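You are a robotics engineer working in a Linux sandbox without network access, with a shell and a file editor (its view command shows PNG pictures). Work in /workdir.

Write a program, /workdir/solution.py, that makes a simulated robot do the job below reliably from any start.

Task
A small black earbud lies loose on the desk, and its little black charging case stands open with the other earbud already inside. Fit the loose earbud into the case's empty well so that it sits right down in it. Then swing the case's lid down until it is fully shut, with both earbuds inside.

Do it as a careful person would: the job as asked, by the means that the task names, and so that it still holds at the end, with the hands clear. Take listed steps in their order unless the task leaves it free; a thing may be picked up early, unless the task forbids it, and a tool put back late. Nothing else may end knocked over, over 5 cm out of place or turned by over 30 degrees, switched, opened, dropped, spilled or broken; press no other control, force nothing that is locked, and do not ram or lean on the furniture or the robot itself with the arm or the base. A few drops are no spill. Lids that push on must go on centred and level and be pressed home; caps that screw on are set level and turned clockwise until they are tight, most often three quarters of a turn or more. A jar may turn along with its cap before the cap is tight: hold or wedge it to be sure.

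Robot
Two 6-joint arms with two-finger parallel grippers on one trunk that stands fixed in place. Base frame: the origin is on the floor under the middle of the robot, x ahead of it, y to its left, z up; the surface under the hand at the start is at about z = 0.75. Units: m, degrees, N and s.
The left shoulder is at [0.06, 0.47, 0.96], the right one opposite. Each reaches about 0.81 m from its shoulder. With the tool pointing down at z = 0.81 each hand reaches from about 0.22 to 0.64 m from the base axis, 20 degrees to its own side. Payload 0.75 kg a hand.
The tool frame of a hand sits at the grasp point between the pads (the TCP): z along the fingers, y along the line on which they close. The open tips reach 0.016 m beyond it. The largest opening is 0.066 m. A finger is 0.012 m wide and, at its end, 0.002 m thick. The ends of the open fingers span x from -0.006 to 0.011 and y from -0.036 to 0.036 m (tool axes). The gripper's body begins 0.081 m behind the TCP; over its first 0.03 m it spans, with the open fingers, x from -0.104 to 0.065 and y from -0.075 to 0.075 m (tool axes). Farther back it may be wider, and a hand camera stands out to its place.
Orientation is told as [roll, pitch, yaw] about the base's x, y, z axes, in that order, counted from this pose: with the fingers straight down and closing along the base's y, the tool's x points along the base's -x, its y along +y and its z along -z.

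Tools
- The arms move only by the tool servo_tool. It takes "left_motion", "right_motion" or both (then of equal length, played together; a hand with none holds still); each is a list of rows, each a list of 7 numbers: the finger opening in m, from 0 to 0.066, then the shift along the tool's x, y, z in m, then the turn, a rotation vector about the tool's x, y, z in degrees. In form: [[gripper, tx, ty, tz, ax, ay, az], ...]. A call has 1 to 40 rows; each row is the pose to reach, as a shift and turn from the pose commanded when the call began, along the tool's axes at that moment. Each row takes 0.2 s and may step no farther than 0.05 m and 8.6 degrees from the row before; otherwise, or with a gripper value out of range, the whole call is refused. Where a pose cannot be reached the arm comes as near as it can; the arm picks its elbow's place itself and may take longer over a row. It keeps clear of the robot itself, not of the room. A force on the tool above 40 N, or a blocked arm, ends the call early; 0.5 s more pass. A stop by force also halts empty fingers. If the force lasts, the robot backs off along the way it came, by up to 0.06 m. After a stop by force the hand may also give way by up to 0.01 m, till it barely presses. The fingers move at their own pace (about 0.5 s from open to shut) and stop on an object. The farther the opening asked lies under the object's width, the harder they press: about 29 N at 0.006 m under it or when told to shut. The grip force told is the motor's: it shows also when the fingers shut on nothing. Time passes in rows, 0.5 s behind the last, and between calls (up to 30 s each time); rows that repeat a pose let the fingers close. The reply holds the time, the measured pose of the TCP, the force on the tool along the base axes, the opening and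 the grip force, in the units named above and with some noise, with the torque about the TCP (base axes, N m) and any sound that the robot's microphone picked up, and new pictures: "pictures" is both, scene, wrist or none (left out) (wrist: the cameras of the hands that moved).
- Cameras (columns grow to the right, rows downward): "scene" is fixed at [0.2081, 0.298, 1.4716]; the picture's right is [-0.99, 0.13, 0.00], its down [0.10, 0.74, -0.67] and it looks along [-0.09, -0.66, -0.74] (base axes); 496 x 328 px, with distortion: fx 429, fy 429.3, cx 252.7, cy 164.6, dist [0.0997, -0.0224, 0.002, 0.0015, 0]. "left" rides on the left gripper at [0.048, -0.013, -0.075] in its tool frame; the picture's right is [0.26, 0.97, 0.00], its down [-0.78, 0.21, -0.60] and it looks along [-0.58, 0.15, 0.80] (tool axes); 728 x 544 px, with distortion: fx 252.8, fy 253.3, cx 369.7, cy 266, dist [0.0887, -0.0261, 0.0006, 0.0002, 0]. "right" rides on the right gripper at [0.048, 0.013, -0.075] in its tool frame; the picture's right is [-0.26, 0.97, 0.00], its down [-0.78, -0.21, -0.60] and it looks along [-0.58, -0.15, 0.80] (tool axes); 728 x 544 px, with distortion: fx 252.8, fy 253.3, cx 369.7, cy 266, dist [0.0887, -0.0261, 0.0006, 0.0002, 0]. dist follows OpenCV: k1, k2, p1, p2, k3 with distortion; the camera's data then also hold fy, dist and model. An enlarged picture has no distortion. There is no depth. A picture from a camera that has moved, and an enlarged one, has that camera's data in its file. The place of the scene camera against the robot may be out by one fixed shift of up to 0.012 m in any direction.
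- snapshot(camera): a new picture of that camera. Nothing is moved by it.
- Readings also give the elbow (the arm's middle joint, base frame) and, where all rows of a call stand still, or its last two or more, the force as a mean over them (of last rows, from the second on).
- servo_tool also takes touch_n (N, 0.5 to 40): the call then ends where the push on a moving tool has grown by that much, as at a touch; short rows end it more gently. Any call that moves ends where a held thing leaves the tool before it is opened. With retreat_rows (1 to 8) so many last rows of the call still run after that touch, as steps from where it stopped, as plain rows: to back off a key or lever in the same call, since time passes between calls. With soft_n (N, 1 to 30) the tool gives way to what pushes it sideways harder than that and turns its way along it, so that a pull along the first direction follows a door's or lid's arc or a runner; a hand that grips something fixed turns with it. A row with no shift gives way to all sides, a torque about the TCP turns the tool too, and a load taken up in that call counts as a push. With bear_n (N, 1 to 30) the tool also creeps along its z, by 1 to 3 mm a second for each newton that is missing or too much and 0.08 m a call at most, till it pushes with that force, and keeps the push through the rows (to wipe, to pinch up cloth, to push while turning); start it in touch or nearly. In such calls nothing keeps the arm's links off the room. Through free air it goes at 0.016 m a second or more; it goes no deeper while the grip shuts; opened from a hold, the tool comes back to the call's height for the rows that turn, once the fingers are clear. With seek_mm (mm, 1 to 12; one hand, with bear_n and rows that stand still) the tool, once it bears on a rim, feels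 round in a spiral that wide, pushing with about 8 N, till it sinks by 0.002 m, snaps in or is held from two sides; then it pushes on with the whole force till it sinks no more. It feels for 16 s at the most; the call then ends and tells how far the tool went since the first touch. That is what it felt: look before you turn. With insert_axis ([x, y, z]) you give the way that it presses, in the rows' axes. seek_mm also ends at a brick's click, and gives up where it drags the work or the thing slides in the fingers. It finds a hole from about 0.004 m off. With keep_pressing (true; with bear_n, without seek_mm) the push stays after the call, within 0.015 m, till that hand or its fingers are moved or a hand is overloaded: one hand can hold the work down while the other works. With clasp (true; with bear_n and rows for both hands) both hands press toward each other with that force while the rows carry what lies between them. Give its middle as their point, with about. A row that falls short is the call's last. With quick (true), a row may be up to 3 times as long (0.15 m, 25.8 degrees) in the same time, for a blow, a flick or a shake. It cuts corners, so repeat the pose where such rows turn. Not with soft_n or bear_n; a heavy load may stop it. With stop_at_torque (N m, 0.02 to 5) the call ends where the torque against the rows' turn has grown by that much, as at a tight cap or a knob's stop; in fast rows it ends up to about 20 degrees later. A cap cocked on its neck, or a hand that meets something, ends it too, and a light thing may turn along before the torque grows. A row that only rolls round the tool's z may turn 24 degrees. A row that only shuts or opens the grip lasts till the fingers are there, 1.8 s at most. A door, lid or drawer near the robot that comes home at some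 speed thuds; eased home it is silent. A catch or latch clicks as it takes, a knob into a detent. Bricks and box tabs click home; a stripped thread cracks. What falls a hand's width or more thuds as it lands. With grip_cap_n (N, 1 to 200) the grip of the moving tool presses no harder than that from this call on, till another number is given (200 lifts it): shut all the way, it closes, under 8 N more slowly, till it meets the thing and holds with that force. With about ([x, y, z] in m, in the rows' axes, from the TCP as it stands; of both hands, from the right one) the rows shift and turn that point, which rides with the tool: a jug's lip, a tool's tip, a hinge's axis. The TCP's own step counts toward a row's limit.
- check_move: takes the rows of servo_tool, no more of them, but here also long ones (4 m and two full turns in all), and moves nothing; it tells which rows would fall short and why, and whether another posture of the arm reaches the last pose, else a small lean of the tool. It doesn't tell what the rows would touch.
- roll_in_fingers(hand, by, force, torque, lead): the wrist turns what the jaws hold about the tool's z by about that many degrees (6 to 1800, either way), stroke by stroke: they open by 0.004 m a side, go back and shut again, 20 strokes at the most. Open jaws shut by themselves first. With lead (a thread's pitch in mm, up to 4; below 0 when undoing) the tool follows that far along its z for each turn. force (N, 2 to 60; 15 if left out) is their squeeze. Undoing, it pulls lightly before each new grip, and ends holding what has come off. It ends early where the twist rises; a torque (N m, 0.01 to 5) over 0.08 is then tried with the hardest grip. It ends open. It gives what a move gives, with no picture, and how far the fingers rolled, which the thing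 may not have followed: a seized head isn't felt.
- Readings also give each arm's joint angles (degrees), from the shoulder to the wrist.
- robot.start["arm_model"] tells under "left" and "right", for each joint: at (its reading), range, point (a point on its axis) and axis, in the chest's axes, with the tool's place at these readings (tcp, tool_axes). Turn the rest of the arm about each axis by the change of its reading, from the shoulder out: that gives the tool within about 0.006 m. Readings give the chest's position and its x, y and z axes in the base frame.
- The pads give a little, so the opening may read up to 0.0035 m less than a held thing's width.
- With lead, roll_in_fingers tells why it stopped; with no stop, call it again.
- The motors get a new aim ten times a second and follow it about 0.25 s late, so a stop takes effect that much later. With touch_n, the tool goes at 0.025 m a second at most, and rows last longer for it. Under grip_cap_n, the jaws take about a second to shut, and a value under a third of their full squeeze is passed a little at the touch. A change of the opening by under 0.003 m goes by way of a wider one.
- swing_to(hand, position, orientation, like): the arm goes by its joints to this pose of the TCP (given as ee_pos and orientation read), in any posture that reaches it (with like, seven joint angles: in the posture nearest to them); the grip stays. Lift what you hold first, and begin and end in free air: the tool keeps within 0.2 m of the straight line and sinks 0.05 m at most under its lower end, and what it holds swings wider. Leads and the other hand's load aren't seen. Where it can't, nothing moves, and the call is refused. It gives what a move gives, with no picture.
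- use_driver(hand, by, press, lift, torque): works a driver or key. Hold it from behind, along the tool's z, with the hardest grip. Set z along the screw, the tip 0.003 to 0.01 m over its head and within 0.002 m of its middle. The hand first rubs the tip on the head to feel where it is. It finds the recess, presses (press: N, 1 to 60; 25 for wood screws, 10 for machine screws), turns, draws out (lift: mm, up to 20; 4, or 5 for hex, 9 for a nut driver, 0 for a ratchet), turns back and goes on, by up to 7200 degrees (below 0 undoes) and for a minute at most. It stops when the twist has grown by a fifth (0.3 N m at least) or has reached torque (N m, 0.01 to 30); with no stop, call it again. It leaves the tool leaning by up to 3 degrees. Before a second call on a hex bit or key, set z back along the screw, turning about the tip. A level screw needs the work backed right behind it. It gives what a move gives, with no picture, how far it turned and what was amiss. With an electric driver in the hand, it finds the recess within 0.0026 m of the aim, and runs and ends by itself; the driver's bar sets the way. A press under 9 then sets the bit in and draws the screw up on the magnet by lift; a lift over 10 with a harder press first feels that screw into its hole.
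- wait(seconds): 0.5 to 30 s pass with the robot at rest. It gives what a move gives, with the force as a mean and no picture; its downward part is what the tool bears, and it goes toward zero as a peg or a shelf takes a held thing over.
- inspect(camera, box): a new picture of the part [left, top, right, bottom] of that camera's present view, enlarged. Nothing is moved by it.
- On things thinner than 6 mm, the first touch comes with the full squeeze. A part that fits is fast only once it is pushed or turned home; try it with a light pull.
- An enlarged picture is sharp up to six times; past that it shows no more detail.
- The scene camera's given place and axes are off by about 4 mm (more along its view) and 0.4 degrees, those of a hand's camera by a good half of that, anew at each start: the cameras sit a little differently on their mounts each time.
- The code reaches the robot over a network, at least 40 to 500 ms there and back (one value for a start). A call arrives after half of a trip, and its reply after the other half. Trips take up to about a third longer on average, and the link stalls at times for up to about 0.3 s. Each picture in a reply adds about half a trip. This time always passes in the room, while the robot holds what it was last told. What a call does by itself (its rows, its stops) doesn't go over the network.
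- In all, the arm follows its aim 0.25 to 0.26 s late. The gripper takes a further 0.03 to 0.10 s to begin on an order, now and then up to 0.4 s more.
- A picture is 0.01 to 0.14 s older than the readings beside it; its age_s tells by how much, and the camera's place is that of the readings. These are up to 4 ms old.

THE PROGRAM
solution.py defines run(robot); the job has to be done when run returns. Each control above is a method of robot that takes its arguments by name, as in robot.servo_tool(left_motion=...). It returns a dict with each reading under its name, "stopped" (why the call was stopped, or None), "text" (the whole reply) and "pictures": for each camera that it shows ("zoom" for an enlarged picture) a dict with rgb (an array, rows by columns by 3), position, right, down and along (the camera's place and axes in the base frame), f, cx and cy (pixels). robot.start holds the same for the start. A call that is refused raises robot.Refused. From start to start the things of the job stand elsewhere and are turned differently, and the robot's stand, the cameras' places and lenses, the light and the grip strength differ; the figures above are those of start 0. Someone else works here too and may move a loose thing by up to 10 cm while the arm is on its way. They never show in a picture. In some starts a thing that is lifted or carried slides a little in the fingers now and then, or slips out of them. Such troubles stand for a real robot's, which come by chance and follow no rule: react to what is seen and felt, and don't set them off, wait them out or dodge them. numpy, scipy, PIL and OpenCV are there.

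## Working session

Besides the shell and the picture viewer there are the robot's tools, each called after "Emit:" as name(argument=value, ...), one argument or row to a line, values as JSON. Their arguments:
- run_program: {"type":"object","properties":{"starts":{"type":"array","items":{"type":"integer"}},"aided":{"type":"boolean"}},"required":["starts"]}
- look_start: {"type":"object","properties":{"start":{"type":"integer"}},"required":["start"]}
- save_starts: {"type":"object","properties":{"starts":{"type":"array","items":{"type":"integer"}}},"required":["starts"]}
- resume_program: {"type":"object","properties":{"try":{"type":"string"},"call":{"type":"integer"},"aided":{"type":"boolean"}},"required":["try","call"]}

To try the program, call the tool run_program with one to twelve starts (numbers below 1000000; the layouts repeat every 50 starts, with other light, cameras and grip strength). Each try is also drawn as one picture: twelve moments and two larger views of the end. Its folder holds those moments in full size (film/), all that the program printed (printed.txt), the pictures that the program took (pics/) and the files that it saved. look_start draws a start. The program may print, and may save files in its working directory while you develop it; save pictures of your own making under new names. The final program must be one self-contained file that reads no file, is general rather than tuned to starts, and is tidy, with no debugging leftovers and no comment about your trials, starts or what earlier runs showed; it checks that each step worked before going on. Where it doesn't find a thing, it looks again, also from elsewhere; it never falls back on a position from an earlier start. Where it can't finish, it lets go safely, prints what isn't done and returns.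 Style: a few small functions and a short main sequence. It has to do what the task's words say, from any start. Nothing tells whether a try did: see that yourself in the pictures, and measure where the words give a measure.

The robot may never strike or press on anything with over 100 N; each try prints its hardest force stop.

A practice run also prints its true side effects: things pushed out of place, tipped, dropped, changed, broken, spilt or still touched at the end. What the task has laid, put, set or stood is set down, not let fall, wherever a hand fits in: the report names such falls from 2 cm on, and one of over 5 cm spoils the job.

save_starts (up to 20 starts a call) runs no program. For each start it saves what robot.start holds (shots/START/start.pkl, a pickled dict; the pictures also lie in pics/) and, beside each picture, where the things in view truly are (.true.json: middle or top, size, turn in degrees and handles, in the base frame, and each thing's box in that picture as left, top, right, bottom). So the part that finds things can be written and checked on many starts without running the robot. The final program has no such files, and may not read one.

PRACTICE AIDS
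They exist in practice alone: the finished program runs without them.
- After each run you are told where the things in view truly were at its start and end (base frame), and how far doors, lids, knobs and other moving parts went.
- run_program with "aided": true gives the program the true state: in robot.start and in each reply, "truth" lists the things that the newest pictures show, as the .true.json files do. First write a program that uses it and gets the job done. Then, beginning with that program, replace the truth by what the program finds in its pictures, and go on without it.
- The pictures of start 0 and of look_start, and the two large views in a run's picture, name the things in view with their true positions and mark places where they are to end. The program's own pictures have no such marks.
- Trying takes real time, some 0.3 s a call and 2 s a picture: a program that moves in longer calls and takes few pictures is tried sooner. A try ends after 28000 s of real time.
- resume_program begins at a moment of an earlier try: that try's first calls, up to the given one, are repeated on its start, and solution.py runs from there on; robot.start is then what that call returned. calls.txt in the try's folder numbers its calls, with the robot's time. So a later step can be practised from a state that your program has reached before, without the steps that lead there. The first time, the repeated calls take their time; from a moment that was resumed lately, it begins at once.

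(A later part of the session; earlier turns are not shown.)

Emit:
run_program(
  starts=[12,39,38,29],
  aided=true,
)

```text
start 12: the program ran to its end; ended at 435 s after 248 calls; force stops 0; side effects: none; picture: runs/023_start12/film.png
truly, at the start (base frame, m): left earbud middle [0.281, -0.005, 0.759], turned -43.0 degrees; left earbud well top [0.28, -0.135, 0.754], turned -88.0 degrees; earbud case lid middle [0.309, -0.15, 0.784], turned to 105.0 degrees (shut 0.0, open 105.0); keyboard right alt key middle [0.389, -0.01, 0.759], slid to -0.0 (shut 0.0, open 0.002); keyboard menu key middle [0.387, -0.038, 0.759], slid to -0.0 (shut 0.0, open 0.002); keyboard right control key middle [0.386, -0.066, 0.759], slid to -0.0 (shut 0.0, open 0.002); keyboard slash key middle [0.407, -0.021, 0.759], slid to -0.0 (shut 0.0, open 0.002); keyboard dot key middle [0.408, -0.002, 0.759], slid to -0.0 (shut 0.0, open 0.002); keyboard comma key middle [0.409, 0.016, 0.759], slid to -0.0 (shut 0.0, open 0.002); keyboard right shift key middle [0.405, -0.055, 0.759], slid to -0.0 (shut 0.0, open 0.002); keyboard left arrow key middle [0.384, -0.093, 0.759], slid to -0.0 (shut 0.0, open 0.002); keyboard space key middle [0.393, 0.064, 0.759], slid to -0.0 (shut 0.0, open 0.002); keyboard m key middle [0.41, 0.035, 0.759], slid to -0.0 (shut 0.0, open 0.002); keyboard semicolon key middle [0.426, -0.012, 0.759], slid to -0.0 (shut 0.0, open 0.002); keyboard quote key middle [0.425, -0.031, 0.759], slid to -0.0 (shut 0.0, open 0.002); keyboard n key middle [0.411, 0.053, 0.759], slid to -0.0 (shut 0.0, open 0.002)
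truly, at the end (base frame, m): left earbud middle [0.268, -0.158, 0.763], turned -99.0 degrees; left earbud well top [0.268, -0.157, 0.754], turned -97.0 degrees; earbud case lid middle [0.265, -0.171, 0.777], turned to -0.0 degrees (shut 0.0, open 105.0); cord sleeve middle [0.316, 0.349, 0.758], turned -87.0 degrees; headphone lead middle [0.403, 0.353, 0.758]; upright mouse middle [0.448, -0.395, 0.792], turned -102.0 degrees; right earbud middle [0.264, -0.186, 0.763], turned -99.0 degrees; keyboard keypad enter key middle [0.387, -0.209, 0.759], slid to -0.0 (shut 0.0, open 0.002); keyboard keypad dot key middle [0.379, -0.19, 0.759], slid to -0.0 (shut 0.0, open 0.002); keyboard x key middle [0.415, 0.127, 0.759], slid to -0.0 (shut 0.0, open 0.002); earbud case middle [0.266, -0.171, 0.759], turned -99.0 degrees; mouse mat middle [0.446, -0.363, 0.751], turned -94.0 degrees; keyboard s key middle [0.434, 0.135, 0.759], slid to -0.0 (shut 0.0, open 0.002); keyboard keypad three key middle [0.397, -0.191, 0.759], slid to -0.0 (shut 0.0, open 0.002); keyboard q key middle [0.454, 0.157, 0.759], slid to -0.0 (shut 0.0, open 0.002); keyboard keypad plus key middle [0.424, -0.211, 0.759], slid to -0.0 (shut 0.0, open 0.002)
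truly, parts that move: earbud case lid turns from 0 (shut) to 105 (open) degrees: 105 at the start, -0 to 105 on the way, -0 at the end; keyboard right alt key slides from 0 (shut) to 2 (open) mm: -0 at the start, -0 to -0 on the way, -0 at the end; keyboard menu key slides from 0 (shut) to 2 (open) mm: -0 at the start, -0 to -0 on the way, -0 at the end; keyboard right control key slides from 0 (shut) to 2 (open) mm: -0 at the start, -0 to -0 on the way, -0 at the end; keyboard slash key slides from 0 (shut) to 2 (open) mm: -0 at the start, -0 to -0 on the way, -0 at the end; keyboard dot key slides from 0 (shut) to 2 (open) mm: -0 at the start, -0 to -0 on the way, -0 at the end; keyboard comma key slides from 0 (shut) to 2 (open) mm: -0 at the start, -0 to -0 on the way, -0 at the end; keyboard right shift key slides from 0 (shut) to 2 (open) mm: -0 at the start, -0 to -0 on the way, -0 at the end
FAILED the fingers hold nothing
FAILED the fingers hold nothing
FAILED the fingers hold nothing

start 39: the program ran to its end; ended at 509 s after 241 calls; force stops 0; side effects: none; picture: runs/023_start39/film.png
truly, at the start (base frame, m): left earbud middle [0.282, -0.012, 0.759], turned 35.0 degrees; left earbud well top [0.28, -0.135, 0.754], turned -88.0 degrees; earbud case lid middle [0.309, -0.15, 0.784], turned to 105.0 degrees (shut 0.0, open 105.0); keyboard right alt key middle [0.389, -0.01, 0.759], slid to -0.0 (shut 0.0, open 0.002); keyboard menu key middle [0.387, -0.038, 0.759], slid to -0.0 (shut 0.0, open 0.002); keyboard right control key middle [0.386, -0.066, 0.759], slid to -0.0 (shut 0.0, open 0.002); keyboard slash key middle [0.407, -0.021, 0.759], slid to -0.0 (shut 0.0, open 0.002); keyboard dot key middle [0.408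, -0.002, 0.759], slid to -0.0 (shut 0.0, open 0.002); keyboard comma key middle [0.409, 0.016, 0.759], slid to -0.0 (shut 0.0, open 0.002); keyboard space key middle [0.393, 0.064, 0.759], slid to -0.0 (shut 0.0, open 0.002); keyboard right shift key middle [0.405, -0.055, 0.759], slid to -0.0 (shut 0.0, open 0.002); keyboard left arrow key middle [0.384, -0.093, 0.759], slid to -0.0 (shut 0.0, open 0.002); keyboard m key middle [0.41, 0.035, 0.759], slid to -0.0 (shut 0.0, open 0.002); keyboard n key middle [0.411, 0.053, 0.759], slid to -0.0 (shut 0.0, open 0.002); keyboard semicolon key middle [0.426, -0.012, 0.759], slid to -0.0 (shut 0.0, open 0.002); keyboard quote key middle [0.425, -0.031, 0.759], slid to -0.0 (shut 0.0, open 0.002)
truly, at the end (base frame, m): left earbud middle [0.279, -0.139, 0.763], turned 95.0 degrees; left earbud well top [0.28, -0.135, 0.754], turned -88.0 degrees; earbud case lid middle [0.309, -0.15, 0.784], turned to 105.0 degrees (shut 0.0, open 105.0); left monitor power button middle [0.493, -0.266, 1.101], slid to -0.0 (shut 0.0, open 0.002); cord sleeve middle [0.316, 0.349, 0.758], turned -87.0 degrees; upper mouse button middle [0.474, -0.408, 0.813], slid to -0.0 (shut 0.0, open 0.001); keyboard function key middle [0.398, 0.158, 0.759], slid to -0.0 (shut 0.0, open 0.002); upright mouse middle [0.448, -0.395, 0.792], turned -102.0 degrees; keyboard shift key middle [0.418, 0.176, 0.759], slid to -0.0 (shut 0.0, open 0.002); keyboard alt key middle [0.397, 0.135, 0.759], slid to -0.0 (shut 0.0, open 0.002); keyboard keypad enter key middle [0.387, -0.209, 0.759], slid to -0.0 (shut 0.0, open 0.002); keyboard caps lock key middle [0.437, 0.179, 0.759], slid to -0.0 (shut 0.0, open 0.002); headphone lead middle [0.403, 0.353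, 0.758]; keyboard z key middle [0.416, 0.146, 0.759], slid to -0.0 (shut 0.0, open 0.002); mouse mat middle [0.446, -0.363, 0.751], turned -94.0 degrees; keyboard keypad dot key middle [0.379, -0.19, 0.759], slid to -0.0 (shut 0.0, open 0.002)
truly, parts that move: earbud case lid turns from 0 (shut) to 105 (open) degrees: 105 at the start, 105 to 105 on the way, 105 at the end; keyboard right alt key slides from 0 (shut) to 2 (open) mm: -0 at the start, -0 to -0 on the way, -0 at the end; keyboard menu key slides from 0 (shut) to 2 (open) mm: -0 at the start, -0 to -0 on the way, -0 at the end; keyboard right control key slides from 0 (shut) to 2 (open) mm: -0 at the start, -0 to -0 on the way, -0 at the end; keyboard slash key slides from 0 (shut) to 2 (open) mm: -0 at the start, -0 to -0 on the way, -0 at the end; keyboard dot key slides from 0 (shut) to 2 (open) mm: -0 at the start, -0 to -0 on the way, -0 at the end; keyboard comma key slides from 0 (shut) to 2 (open) mm: -0 at the start, -0 to -0 on the way, -0 at the end; keyboard space key slides from 0 (shut) to 2 (open) mm: -0 at the start, -0 to -0 on the way, -0 at the end
FAILED a thing is not to be seen where it should be
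FAILED the fingers hold nothing
FAILED the fingers hold nothing
FAILED the earbud is not to be found
FAILED the earbud is not to be found
FAILED the earbud is not to be found
FAILED the earbud is not to be found
Not done: the earbud is not in its well and the lid is not shut

start 38: the program ran to its end; ended at 539 s after 263 calls; force stops 0; side effects: none; picture: runs/023_start38/film.png
truly, at the start (base frame, m): left earbud middle [0.297, -0.024, 0.759], turned 128.0 degrees; left earbud well top [0.28, -0.135, 0.754], turned -88.0 degrees; earbud case lid middle [0.309, -0.15, 0.784], turned to 105.0 degrees (shut 0.0, open 105.0); left monitor power button middle [0.493, -0.266, 1.101], slid to -0.0 (shut 0.0, open 0.002); right monitor middle [0.356, -0.529, 1.235], turned to -0.0 degrees (shut 0.0, open 14.0); keyboard right alt key middle [0.389, -0.01, 0.759], slid to -0.0 (shut 0.0, open 0.002); keyboard space key middle [0.393, 0.064, 0.759], slid to -0.0 (shut 0.0, open 0.002); keyboard menu key middle [0.387, -0.038, 0.759], slid to -0.0 (shut 0.0, open 0.002); keyboard comma key middle [0.409, 0.016, 0.759], slid to -0.0 (shut 0.0, open 0.002); keyboard dot key middle [0.408, -0.002, 0.759], slid to -0.0 (shut 0.0, open 0.002); keyboard m key middle [0.41, 0.035, 0.759], slid to -0.0 (shut 0.0, open 0.002); keyboard slash key middle [0.407, -0.021, 0.759], slid to -0.0 (shut 0.0, open 0.002); keyboard n key middle [0.411, 0.053, 0.759], slid to -0.0 (shut 0.0, open 0.002); keyboard right control key middle [0.386, -0.066, 0.759], slid to -0.0 (shut 0.0, open 0.002); keyboard b key middle [0.412, 0.072, 0.759], slid to -0.0 (shut 0.0, open 0.002); left monitor middle [0.535, -0.027, 1.23], turned to -0.0 degrees (shut 0.0,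 open 14.0)
truly, at the end (base frame, m): left earbud middle [0.275, -0.101, 0.759], turned 174.0 degrees; left earbud well top [0.28, -0.142, 0.754], turned -88.0 degrees; earbud case lid middle [0.309, -0.157, 0.784], turned to 105.0 degrees (shut 0.0, open 105.0); cord sleeve middle [0.316, 0.349, 0.758], turned -87.0 degrees; keyboard control key middle [0.4, 0.184, 0.759], slid to -0.0 (shut 0.0, open 0.002); upper mouse button middle [0.474, -0.408, 0.813], slid to -0.0 (shut 0.0, open 0.001); keyboard function key middle [0.398, 0.158, 0.759], slid to -0.0 (shut 0.0, open 0.002); upright mouse middle [0.448, -0.395, 0.792], turned -102.0 degrees; keyboard shift key middle [0.418, 0.176, 0.759], slid to -0.0 (shut 0.0, open 0.002); headphone lead middle [0.403, 0.353, 0.758]; keyboard keypad enter key middle [0.387, -0.209, 0.759], slid to -0.0 (shut 0.0, open 0.002); keyboard alt key middle [0.397, 0.135, 0.759], slid to -0.0 (shut 0.0, open 0.002); keyboard caps lock key middle [0.437, 0.179, 0.759], slid to -0.0 (shut 0.0, open 0.002); keyboard keypad dot key middle [0.379, -0.19, 0.759], slid to -0.0 (shut 0.0, open 0.002); keyboard z key middle [0.416, 0.146, 0.759], slid to -0.0 (shut 0.0, open 0.002); right earbud middle [0.28, -0.171, 0.763], turned -90.0 degrees
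truly, parts that move: earbud case lid turns from 0 (shut) to 105 (open) degrees: 105 at the start, 105 to 105 on the way, 105 at the end; left monitor power button slides from 0 (shut) to 2 (open) mm: -0 at the start, -0 to -0 on the way, -0 at the end; right monitor turns from 0 (shut) to 14 (open) degrees: -0 at the start, -0 to -0 on the way, -0 at the end; keyboard right alt key slides from 0 (shut) to 2 (open) mm: -0 at the start, -0 to -0 on the way, -0 at the end; keyboard space key slides from 0 (shut) to 2 (open) mm: -0 at the start, -0 to -0 on the way, -0 at the end; keyboard menu key slides from 0 (shut) to 2 (open) mm: -0 at the start, -0 to -0 on the way, -0 at the end; keyboard comma key slides from 0 (shut) to 2 (open) mm: -0 at the start, -0 to -0 on the way, -0 at the end; keyboard dot key slides from 0 (shut) to 2 (open) mm: -0 at the start, -0 to -0 on the way, -0 at the end
FAILED the fingers hold nothing
FAILED the fingers hold nothing
FAILED the earbud is not to be found
FAILED the earbud is not to be found
FAILED the earbud is not to be found
FAILED the earbud is not to be found
Not done: the earbud is not in its well and the lid is not shut

start 29: the program ran to its end; ended at 530 s after 290 calls; force stops 0; side effects: none; picture: runs/023_start29/film.png
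truly, at the start (base frame, m): left earbud middle [0.284, 0.006, 0.759], turned 126.0 degrees; left earbud well top [0.28, -0.135, 0.754], turned -88.0 degrees; earbud case lid middle [0.309, -0.15, 0.784], turned to 105.0 degrees (shut 0.0, open 105.0); left monitor power button middle [0.493, -0.266, 1.101], slid to -0.0 (shut 0.0, open 0.002); keyboard right alt key middle [0.389, -0.01, 0.759], slid to -0.0 (shut 0.0, open 0.002); keyboard comma key middle [0.409, 0.016, 0.759], slid to -0.0 (shut 0.0, open 0.002); keyboard dot key middle [0.408, -0.002, 0.759], slid to -0.0 (shut 0.0, open 0.002); keyboard m key middle [0.41, 0.035, 0.759], slid to -0.0 (shut 0.0, open 0.002); keyboard space key middle [0.393, 0.064, 0.759], slid to -0.0 (shut 0.0, open 0.002); keyboard slash key middle [0.407, -0.021, 0.759], slid to -0.0 (shut 0.0, open 0.002); keyboard menu key middle [0.387, -0.038, 0.759], slid to -0.0 (shut 0.0, open 0.002); keyboard n key middle [0.411, 0.053, 0.759], slid to -0.0 (shut 0.0, open 0.002); keyboard l key middle [0.427, 0.006, 0.759], slid to -0.0 (shut 0.0, open 0.002); keyboard k key middle [0.428, 0.025, 0.759], slid to -0.0 (shut 0.0, open 0.002); keyboard semicolon key middle [0.426, -0.012, 0.759], slid to -0.0 (shut 0.0, open 0.002); keyboard j key middle [0.429, 0.043, 0.759], slid to -0.0 (shut 0.0, open 0.002)
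truly, at the end (base frame, m): left earbud middle [0.28, -0.135, 0.763], turned -87.0 degrees; left earbud well top [0.281, -0.134, 0.754], turned -85.0 degrees; earbud case lid middle [0.31, -0.148, 0.784], turned to 105.0 degrees (shut 0.0, open 105.0); left monitor power button middle [0.493, -0.266, 1.101], slid to -0.0 (shut 0.0, open 0.002); cord sleeve middle [0.316, 0.349, 0.758], turned -87.0 degrees; upper mouse button middle [0.474, -0.408, 0.813], slid to -0.0 (shut 0.0, open 0.001); keyboard control key middle [0.4, 0.184, 0.759], slid to -0.0 (shut 0.0, open 0.002); upright mouse middle [0.448, -0.395, 0.792], turned -102.0 degrees; keyboard function key middle [0.398, 0.158, 0.759], slid to -0.0 (shut 0.0, open 0.002); keyboard shift key middle [0.418, 0.176, 0.759], slid to -0.0 (shut 0.0, open 0.002); headphone lead middle [0.403, 0.353, 0.758]; keyboard keypad enter key middle [0.387, -0.209, 0.759], slid to -0.0 (shut 0.0, open 0.002); keyboard alt key middle [0.397, 0.135, 0.759], slid to -0.0 (shut 0.0, open 0.002); keyboard caps lock key middle [0.437, 0.179, 0.759], slid to -0.0 (shut 0.0, open 0.002); mouse mat middle [0.446, -0.363, 0.751], turned -94.0 degrees; keyboard z key middle [0.416, 0.146, 0.759], slid to -0.0 (shut 0.0, open 0.002)
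truly, parts that move: earbud case lid turns from 0 (shut) to 105 (open) degrees: 105 at the start, 105 to 105 on the way, 105 at the end; left monitor power button slides from 0 (shut) to 2 (open) mm: -0 at the start, -0 to -0 on the way, -0 at the end; keyboard right alt key slides from 0 (shut) to 2 (open) mm: -0 at the start, -0 to -0 on the way, -0 at the end; keyboard comma key slides from 0 (shut) to 2 (open) mm: -0 at the start, -0 to -0 on the way, -0 at the end; keyboard dot key slides from 0 (shut) to 2 (open) mm: -0 at the start, -0 to -0 on the way, -0 at the end; keyboard m key slides from 0 (shut) to 2 (open) mm: -0 at the start, -0 to -0 on the way, -0 at the end; keyboard space key slides from 0 (shut) to 2 (open) mm: -0 at the start, -0 to -0 on the way, -0 at the end; keyboard slash key slides from 0 (shut) to 2 (open) mm: -0 at the start, -0 to -0 on the way, -0 at the end
FAILED a thing is not to be seen where it should be
FAILED the fingers hold nothing
FAILED the fingers hold nothing
Not done: the earbud is not in its well and the lid is not shut
```

```bash
cd /workdir && ls && ls runs | tail -8 && wc -l src/*.py && cat src/a_shapes.py src/b_sight.py
```

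```text
__pycache__
build.sh
dev
pics
runs
shots
solution.py
src
start0
tools_list.py
022_start59
022_start60
022_start61
022_start64
023_start12
023_start29
023_start38
023_start39
  173 src/a_shapes.py
  167 src/b_sight.py
  199 src/c_hand.py
  267 src/d_steps.py
  806 total
"""Fits the loose earbud into its charging case and shuts the lid.

Lengths are in mm and angles in degrees; a place is a 4 x 4 pose in the base frame.
The arms' readings are too coarse for the well, so the outlines of the earbud, the case and the
fingertips are fitted to the hand camera's pictures and every approach is corrected by sight.
"""
from collections import namedtuple

import cv2
import numpy as np
from numpy.linalg import inv, norm
from scipy.spatial import ConvexHull
from scipy.spatial.transform import Rotation

DESK_Z = 750.0
GAP = 4.0            # between the earbud and each open finger
OPEN = 26.0          # about the widest opening that the earbud needs
GRIP_HEIGHT = 6.0    # of the fingertips over the earbud's underside
LEAN = 6.0           # of the hand, to keep its camera off the robot's stand


class Failed(Exception):
    """A step did not work."""


# ---------------------------------------------------------------- places

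def shift(x=0.0, y=0.0, z=0.0):
    place = np.eye(4)
    place[:3, 3] = x, y, z
    return place


def turn(x=0.0, y=0.0, z=0.0):
    place = np.eye(4)
    place[:3, :3] = cv2.Rodrigues(np.radians([x, y, z]))[0]
    return place


def carry(place, points):
    return np.asarray(points, float) @ place[:3, :3].T + place[:3, 3]


def rotvec(place):
    return Rotation.from_matrix(place[:3, :3]).as_rotvec(degrees=True)


def yaw(place):
    return np.degrees(np.arctan2(place[1, 0] - place[0, 1], place[0, 0] + place[1, 1]))


def tilt(place):
    return np.degrees(np.arccos(np.clip(place[2, 2], -1, 1)))


def moved_to(place, position):
    return shift(*(position - place[:3, 3])) @ place


def turned(place, by):
    """The place turned about its own origin, by a turn in the base's axes."""
    return moved_to(by @ place, place[:3, 3])


def upright(place):
    """The place of a thing that stands on the desk, without its seeming tilt."""
    return shift(*carry(place, [0, 0, 10])) @ turn(z=yaw(place)) @ shift(z=-10)


def between(a, b, share):
    return moved_to(turn(*share * rotvec(b @ inv(a))) @ a, (1 - share) * a[:3, 3] + share * b[:3, 3])


def distance(a, b):
    return norm(a[:3, 3] - b[:3, 3])


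def angle(a, b):
    return norm(rotvec(b @ inv(a)))


DOWN = turn(y=180)


# ---------------------------------------------------------------- shapes
# A shape is a list of parts, the later in front of the earlier. A solid part shows the hull of its
# points, another is a flat polygon. Tone is 1 if it is lighter than what is round it, -1 if darker
# and 0 if either; a part without weight only hides.

Part = namedtuple("Part", "points solid tone weight", defaults=[1.0])


def flat(xy, z):
    xy = np.reshape(xy, (-1, 2))
    return np.c_[xy, np.full(len(xy), z)]


def mirrored(quarter):
    q = np.reshape(quarter, (-1, 2))
    return np.vstack([q, q[::-1] * [-1, 1], -q, q[::-1] * [1, -1]])


def circle(x, y, z, radius):
    t = np.radians(np.arange(0, 360, 30))
    return flat(np.c_[x + radius * np.cos(t), y + radius * np.sin(t)], z)


def rounded(half_x, half_y, radius, z):
    t = np.linspace(0, np.pi / 2, 6)
    return flat(mirrored(np.c_[half_x + radius * (np.cos(t) - 1), half_y + radius * (np.sin(t) - 1)]), z)


def letter_l(left, foot, right, bar, stem, top, z):
    return flat([left, foot, right, foot, right, bar, stem, bar, stem, top, left, top], z)


def placed(place, shape):
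    return [part._replace(points=carry(place, part.points)) for part in shape]


def solids(place, shape):
    return [carry(place, part.points) for part in shape if part.solid]


def clearance(mine, theirs):
    """The least gap between two lists of solids; it errs on the small side."""
    def gap(points, solid):
        faces = ConvexHull(solid).equations
        return (points @ faces[:, :3].T + faces[:, 3]).min(0).max()
    return min(max(gap(a, b), gap(b, a)) for a in mine for b in theirs)


# The earbud: origin under its middle, y toward the ear tip.
BUD_RING = mirrored([7.84, 3.23, 7.09, 5.99, 4.94, 8.14, 1.97, 8.91])
BUD_BODY = np.vstack([flat(BUD_RING * k, z) for k, z in [(0.83, 0), (1, 3.6), (1, 8.6), (0.93, 11.1), (0.7, 12.2)]])
BUD_TIP = np.vstack([circle(0, 4, z, r) for r, z in [(3.5, 12.25), (4.5, 14.25), (3.5, 18.25)]])
BUD_MARK = letter_l(-3.75, -5.23, 4.14, -3.55, -1.54, 5.3, 12.25)
FAR_BUD = [Part(BUD_BODY, True, -1), Part(BUD_MARK, False, 1, 2.0), Part(BUD_TIP, True, 0)]
# From near by the glossy body's edge is unsure.
BUD = [Part(BUD_BODY, True, -1, 0.15), Part(BUD_MARK, False, 1, 2.0), Part(BUD_TIP, True, 0, 1.5)]

# The case: origin under its middle, y toward the hinge; the other earbud is a part of it.
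WELL = shift(-15, 0, 4)
WELL_DEPTH = 7.5
HINGE = shift(0, 17.4, 19)
LID_OPEN = 105.0
TUB = [Part(np.vstack([rounded(31.87, 17.02, 11.76, 18.64), rounded(31.6, 16.57, 11.8, 7.65),
                       rounded(28.6, 13.8, 9.2, 0.5)]), True, -1),
       Part(rounded(30.28, 15.08, 10.45, 19.29), False, -1),
       Part(letter_l(-4.02, -1.76, -1.38, -1.14, -3.24, 1.79, 11.55), False, 1, 2.0),
       Part(flat([11.11, -4.47, 13.02, -4.47, 13.02, -1.04, 15.18, -1.04, 17.26, -4.47, 19.41, -4.47,
                  17.23, -1.04, 19.2, 3, 17.2, 5.4, 11.11, 5.4], 16.3), False, 1, 0.7),
       Part(BUD_TIP + [15, 0, 4], True, 0, 0.0)]
LID = [Part(np.vstack([rounded(31.85, 17, 11.8, 19.2), rounded(31.6, 16.57, 11.8, 27.5),
                       rounded(30.2, 15.5, 11.4, 29.4)]), True, -1, 0.5)]


def lid_at(swing):
    return HINGE @ turn(x=-swing) @ inv(HINGE)


CASE = TUB + placed(lid_at(LID_OPEN), LID)
SHUT_CASE = [Part(np.vstack([TUB[0].points, LID[0].points]), True, -1)]


def fingers(opening):
    """Both fingers, with the origin between their tips and the tool's axes."""
    tip = np.vstack([flat([5, -0.17, -5, -0.17, 5, 1.5, -5, 1.5], 0),
                     flat([11, 3.5, -15.2, 2.7, 10.9, 15.15, -15, 15], -30)])
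    root = np.vstack([flat([12, 3.5, -16.7, 2.7, 12, 15.15, -16.5, 15], -27),
                      flat([25, 7, -30, 8, 28, 45, -30, 45], -70)])
    return [Part((points + [0, opening / 2, 0]) * [1, side, 1], True, -1, weight)
            for points, weight in [(tip, 1.0), (root, 0.0)] for side in (-1, 1)]


# ---------------------------------------------------------------- sight

def camera_of(picture):
    axes = np.stack([picture["right"], picture["down"], picture["along"]], 1)
    return shift(*np.multiply(picture["position"], 1000)) @ turn(*rotvec(axes))


class View:
    """A picture with its camera, and the solids that hide parts of it."""

    def __init__(self, picture, camera, hidden=()):
        self.picture, self.camera, self.hidden = picture, camera, list(hidden)
        self.image = cv2.GaussianBlur(picture["rgb"].astype(np.float32), (0, 0), 1.0)
        self.size = np.array(self.image.shape[1::-1])
        self.fields = {}

    def project(self, points):
        d = (points - self.camera[:3, 3]) @ self.camera[:3, :3]
        return self.picture["f"] * d[..., :2] / np.maximum(d[..., 2:], 5) + [self.picture["cx"], self.picture["cy"]]

    def on_level(self, pixel, z):
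        ray = self.camera[:3, :3] @ np.r_[(pixel - [self.picture["cx"], self.picture["cy"]]) / self.picture["f"], 1]
        return self.camera[:3, 3] + ray * (z - self.camera[2, 3]) / ray[2]

    def pixels_per_mm(self, point):
        return self.picture["f"] / max(5.0, (point - self.camera[:3, 3]) @ self.camera[:3, 2])

    def cover(self):
        mask = np.zeros(self.size[::-1], np.uint8)
        for points in self.hidden:
            cv2.fillConvexPoly(mask, cv2.convexHull(self.project(points).round().astype(np.int32)), 1)
        return mask

    def field(self, scale):
        """The directions in which the picture gets lighter, on a shrunken copy."""
        if scale not in self.fields:
            red = cv2.GaussianBlur(self.image[..., 0], (0, 0), 0.8 / scale)
            red = np.log(cv2.resize(red, None, fx=scale, fy=scale, interpolation=cv2.INTER_AREA) + 20)
            slope = np.dstack(np.gradient(red)[::-1])
            slope /= norm(slope, axis=2, keepdims=True) + 0.025
            slope[cv2.dilate(cv2.resize(self.cover(), red.shape[::-1]), np.ones((5, 5))) > 0] = 0
            self.fields[scale] = slope.astype(np.float32)
        return self.fields[scale]


def outline(view, shape, place, step, cover=None):
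    """Points on the shape's visible edges, with their outward directions in the picture, tones and weights."""
    cover = np.zeros(view.size[::-1], np.uint8) if cover is None else cover.copy()
    found = []
    for part in shape[::-1]:
        pixels = view.project(carry(place, part.points)).astype(np.float32)
        i = cv2.convexHull(pixels, returnPoints=False)[:, 0] if part.solid else np.arange(len(pixels))
        i = i if cv2.contourArea(pixels[i], True) > 0 else i[::-1]
        j = np.roll(i, -1)
        sides = pixels[j] - pixels[i]
        lengths = norm(sides, axis=1) + 1e-6
        ends = np.cumsum(lengths)
        along = np.arange(step / 2, ends[-1] if part.weight else 0, step)
        k = np.searchsorted(ends, along)
        t = (1 - (ends[k] - along) / lengths[k])[:, None]
        at, normals = pixels[i[k]] + t * sides[k], sides[k, ::-1] * [1, -1] / lengths[k, None]
        seen = np.all((at > 4) & (at < view.size - 5), axis=1)
        for aside in (-3, 0, 3):
            u, v = np.clip(at + aside * normals, 0, view.size - 1).astype(int).T
            seen &= cover[v, u] == 0
        points = part.points[i[k]] * (1 - t) + part.points[j[k]] * t
        found.append(np.c_[points, normals, np.tile([part.tone, part.weight], (len(k), 1))][seen])
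        cv2.fillPoly(cover, [pixels[i].round().astype(np.int32)], 1)
    found = np.vstack(found)
    return found[:, :3], found[:, 3:5], found[:, 5], found[:, 6]


def slide(view, shape, place, radius):
    """Slides the outline up to radius over the picture; gives the best agreement and its place."""
    middle = carry(place, shape[0].points.mean(0))
    grain = 0.3 + np.ptp(shape[0].points) / 160
    zoom = view.pixels_per_mm(middle)
    scale = min(1.0, 1.2 ** np.round(np.log(1 / (grain * zoom)) / np.log(1.2)))
    points, normals, tones, weights = outline(view, shape, place, 1.5 / scale)
    if np.count_nonzero(tones) < 20:
        return 0.0, place
    cells = ((view.project(carry(place, points)) + 0.5) * scale).astype(int)
    corner, room = cells.min(0), int(radius * zoom * scale) + 1
    size = cells.max(0) - corner + 1
    stencil = np.zeros((*size[::-1], 2), np.float32)
    np.add.at(stencil, tuple((cells - corner).T[::-1]), -normals * (tones * weights)[:, None])
    window = cv2.warpAffine(view.field(scale), np.c_[np.eye(2), room - corner], tuple(size + 2 * room))
    _, best, _, at = cv2.minMaxLoc(cv2.matchTemplate(window, stencil, cv2.TM_CCORR))
    found = view.on_level(view.project(middle) + (np.array(at) - room) / scale, middle[2])
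    return best / np.sum(np.abs(tones) * weights), shift(*(found - middle)) @ place


def nearest_edges(view, pixels, normals, tones, reach):
    """How far along its normal each pixel's edge lies, and how clear it is (0 to 1)."""
    steps = np.arange(-reach - 2, reach + 2.01, 0.5)
    lines = (pixels[:, None] + steps[None, :, None] * normals[:, None]).astype(np.float32)
    colours = cv2.remap(view.image, lines, None, cv2.INTER_LINEAR, borderMode=cv2.BORDER_REPLICATE)
    fall = (colours[:, :-4] - colours[:, 4:]) / (colours.mean((1, 2), keepdims=True) + 25)
    fall = np.where(tones[:, None] == 0, np.abs(fall).max(2), fall[..., 0] * tones[:, None])
    steps, rows = steps[2:-2], np.arange(len(pixels))
    k = np.argmax(fall * np.exp(-0.5 * (steps / reach) ** 2), axis=1).clip(1, len(steps) - 2)
    for _ in range(3):
        k = (k + np.sign(fall[rows, k + 1] - fall[rows, k - 1]).astype(int)
             * (np.maximum(fall[rows, k + 1], fall[rows, k - 1]) > fall[rows, k])).clip(1, len(steps) - 2)
    before, peak, after = fall[rows, k - 1], fall[rows, k], fall[rows, k + 1]
    between = np.clip(0.5 * (before - after) / np.minimum(before - 2 * peak + after, -1e-6), -1, 1)
    return steps[k] + 0.5 * between, np.clip(peak / 0.1, 0, 1) ** 2


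def fit(view, shape, guess, reach=1.5, doubt=(20, 20, 20, 5, 5, 20)):
    """Draws the outline onto the picture's edges; gives the share that agrees and the place.

    doubt tells how far the guess may be off, along and about the shape's own axes.
    """
    middle = shift(*shape[0].points.mean(0))
    cover, change = view.cover(), np.zeros(6)
    zoom = view.pixels_per_mm((guess @ middle)[:3, 3])

    def place(x):
        return guess @ middle @ shift(*x[:3]) @ turn(*x[3:]) @ inv(middle)

    for span in np.r_[np.geomspace(max(reach * zoom, 3), 3, 8), 3, 3]:
        points, normals, tones, weights = outline(view, shape, place(change), 4, cover)
        if len(points) < 20:
            return 0.0, guess
        pixels = view.project(carry(place(change), points))
        miss, clear = nearest_edges(view, pixels, normals, tones, span)
        slopes = np.array([np.sum((view.project(carry(place(change + 0.01 * e), points)) - pixels) * normals, 1)
                           for e in np.eye(6)]).T / 0.01
        step, hold = np.zeros(6), np.diag((2.0 / np.array(doubt)) ** 2)
        for _ in range(6):
            trust = weights * clear / (1 + ((miss - slopes @ step) / (span / 3)) ** 2)
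            step = np.linalg.solve(slopes.T @ (trust[:, None] * slopes) + hold, slopes.T @ (trust * miss) - hold @ change)
        change += step
    return np.average(clear * (np.abs(miss) < np.clip(0.4 * zoom, 1.5, 2.2)), weights=weights), place(change)


def best_of(finds):
    return max(finds, key=lambda found: found[0])


def locate(view, shape, guess, radius, twists=(-10, -5, 0, 5, 10), doubt=(20, 20, 20, 5, 5, 20)):
    """The share of the outline that agrees and the place of a shape that lies within radius of the guess."""
    found = []
    for nearer in (0, -0.04, 0.04):
        start = shift(*nearer * (view.camera - guess)[:3, 3]) @ guess
        _, place = best_of(slide(view, shape, start @ turn(z=twist), radius) for twist in twists)
        _, place = fit(view, shape, place, 2.5, doubt)
        found.append(fit(view, shape, place, 1.0, doubt))
        if found[-1][0] > 0.8:
            break
    return best_of(found)


def search(view, shape):
    """The three likeliest places of a shape that stands anywhere on the desk in the picture."""
    spots = [view.on_level(np.array([u, v]), DESK_Z) for u in np.linspace(0, view.size[0], 9)[1::2]
             for v in np.linspace(0, view.size[1], 7)[1::2]]
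    tries = [slide(view, shape, shift(*spot) @ turn(z=twist), 100 / view.pixels_per_mm(spot))
             for spot in spots for twist in range(0, 360, 15)]
    best = []
    for score, place in sorted(tries, key=lambda found: -found[0])[:40]:
        if all(distance(place, other) > 10 or angle(place, other) > 35 for _, other in best):
            best.append((score, place))
    return best[:3]
```

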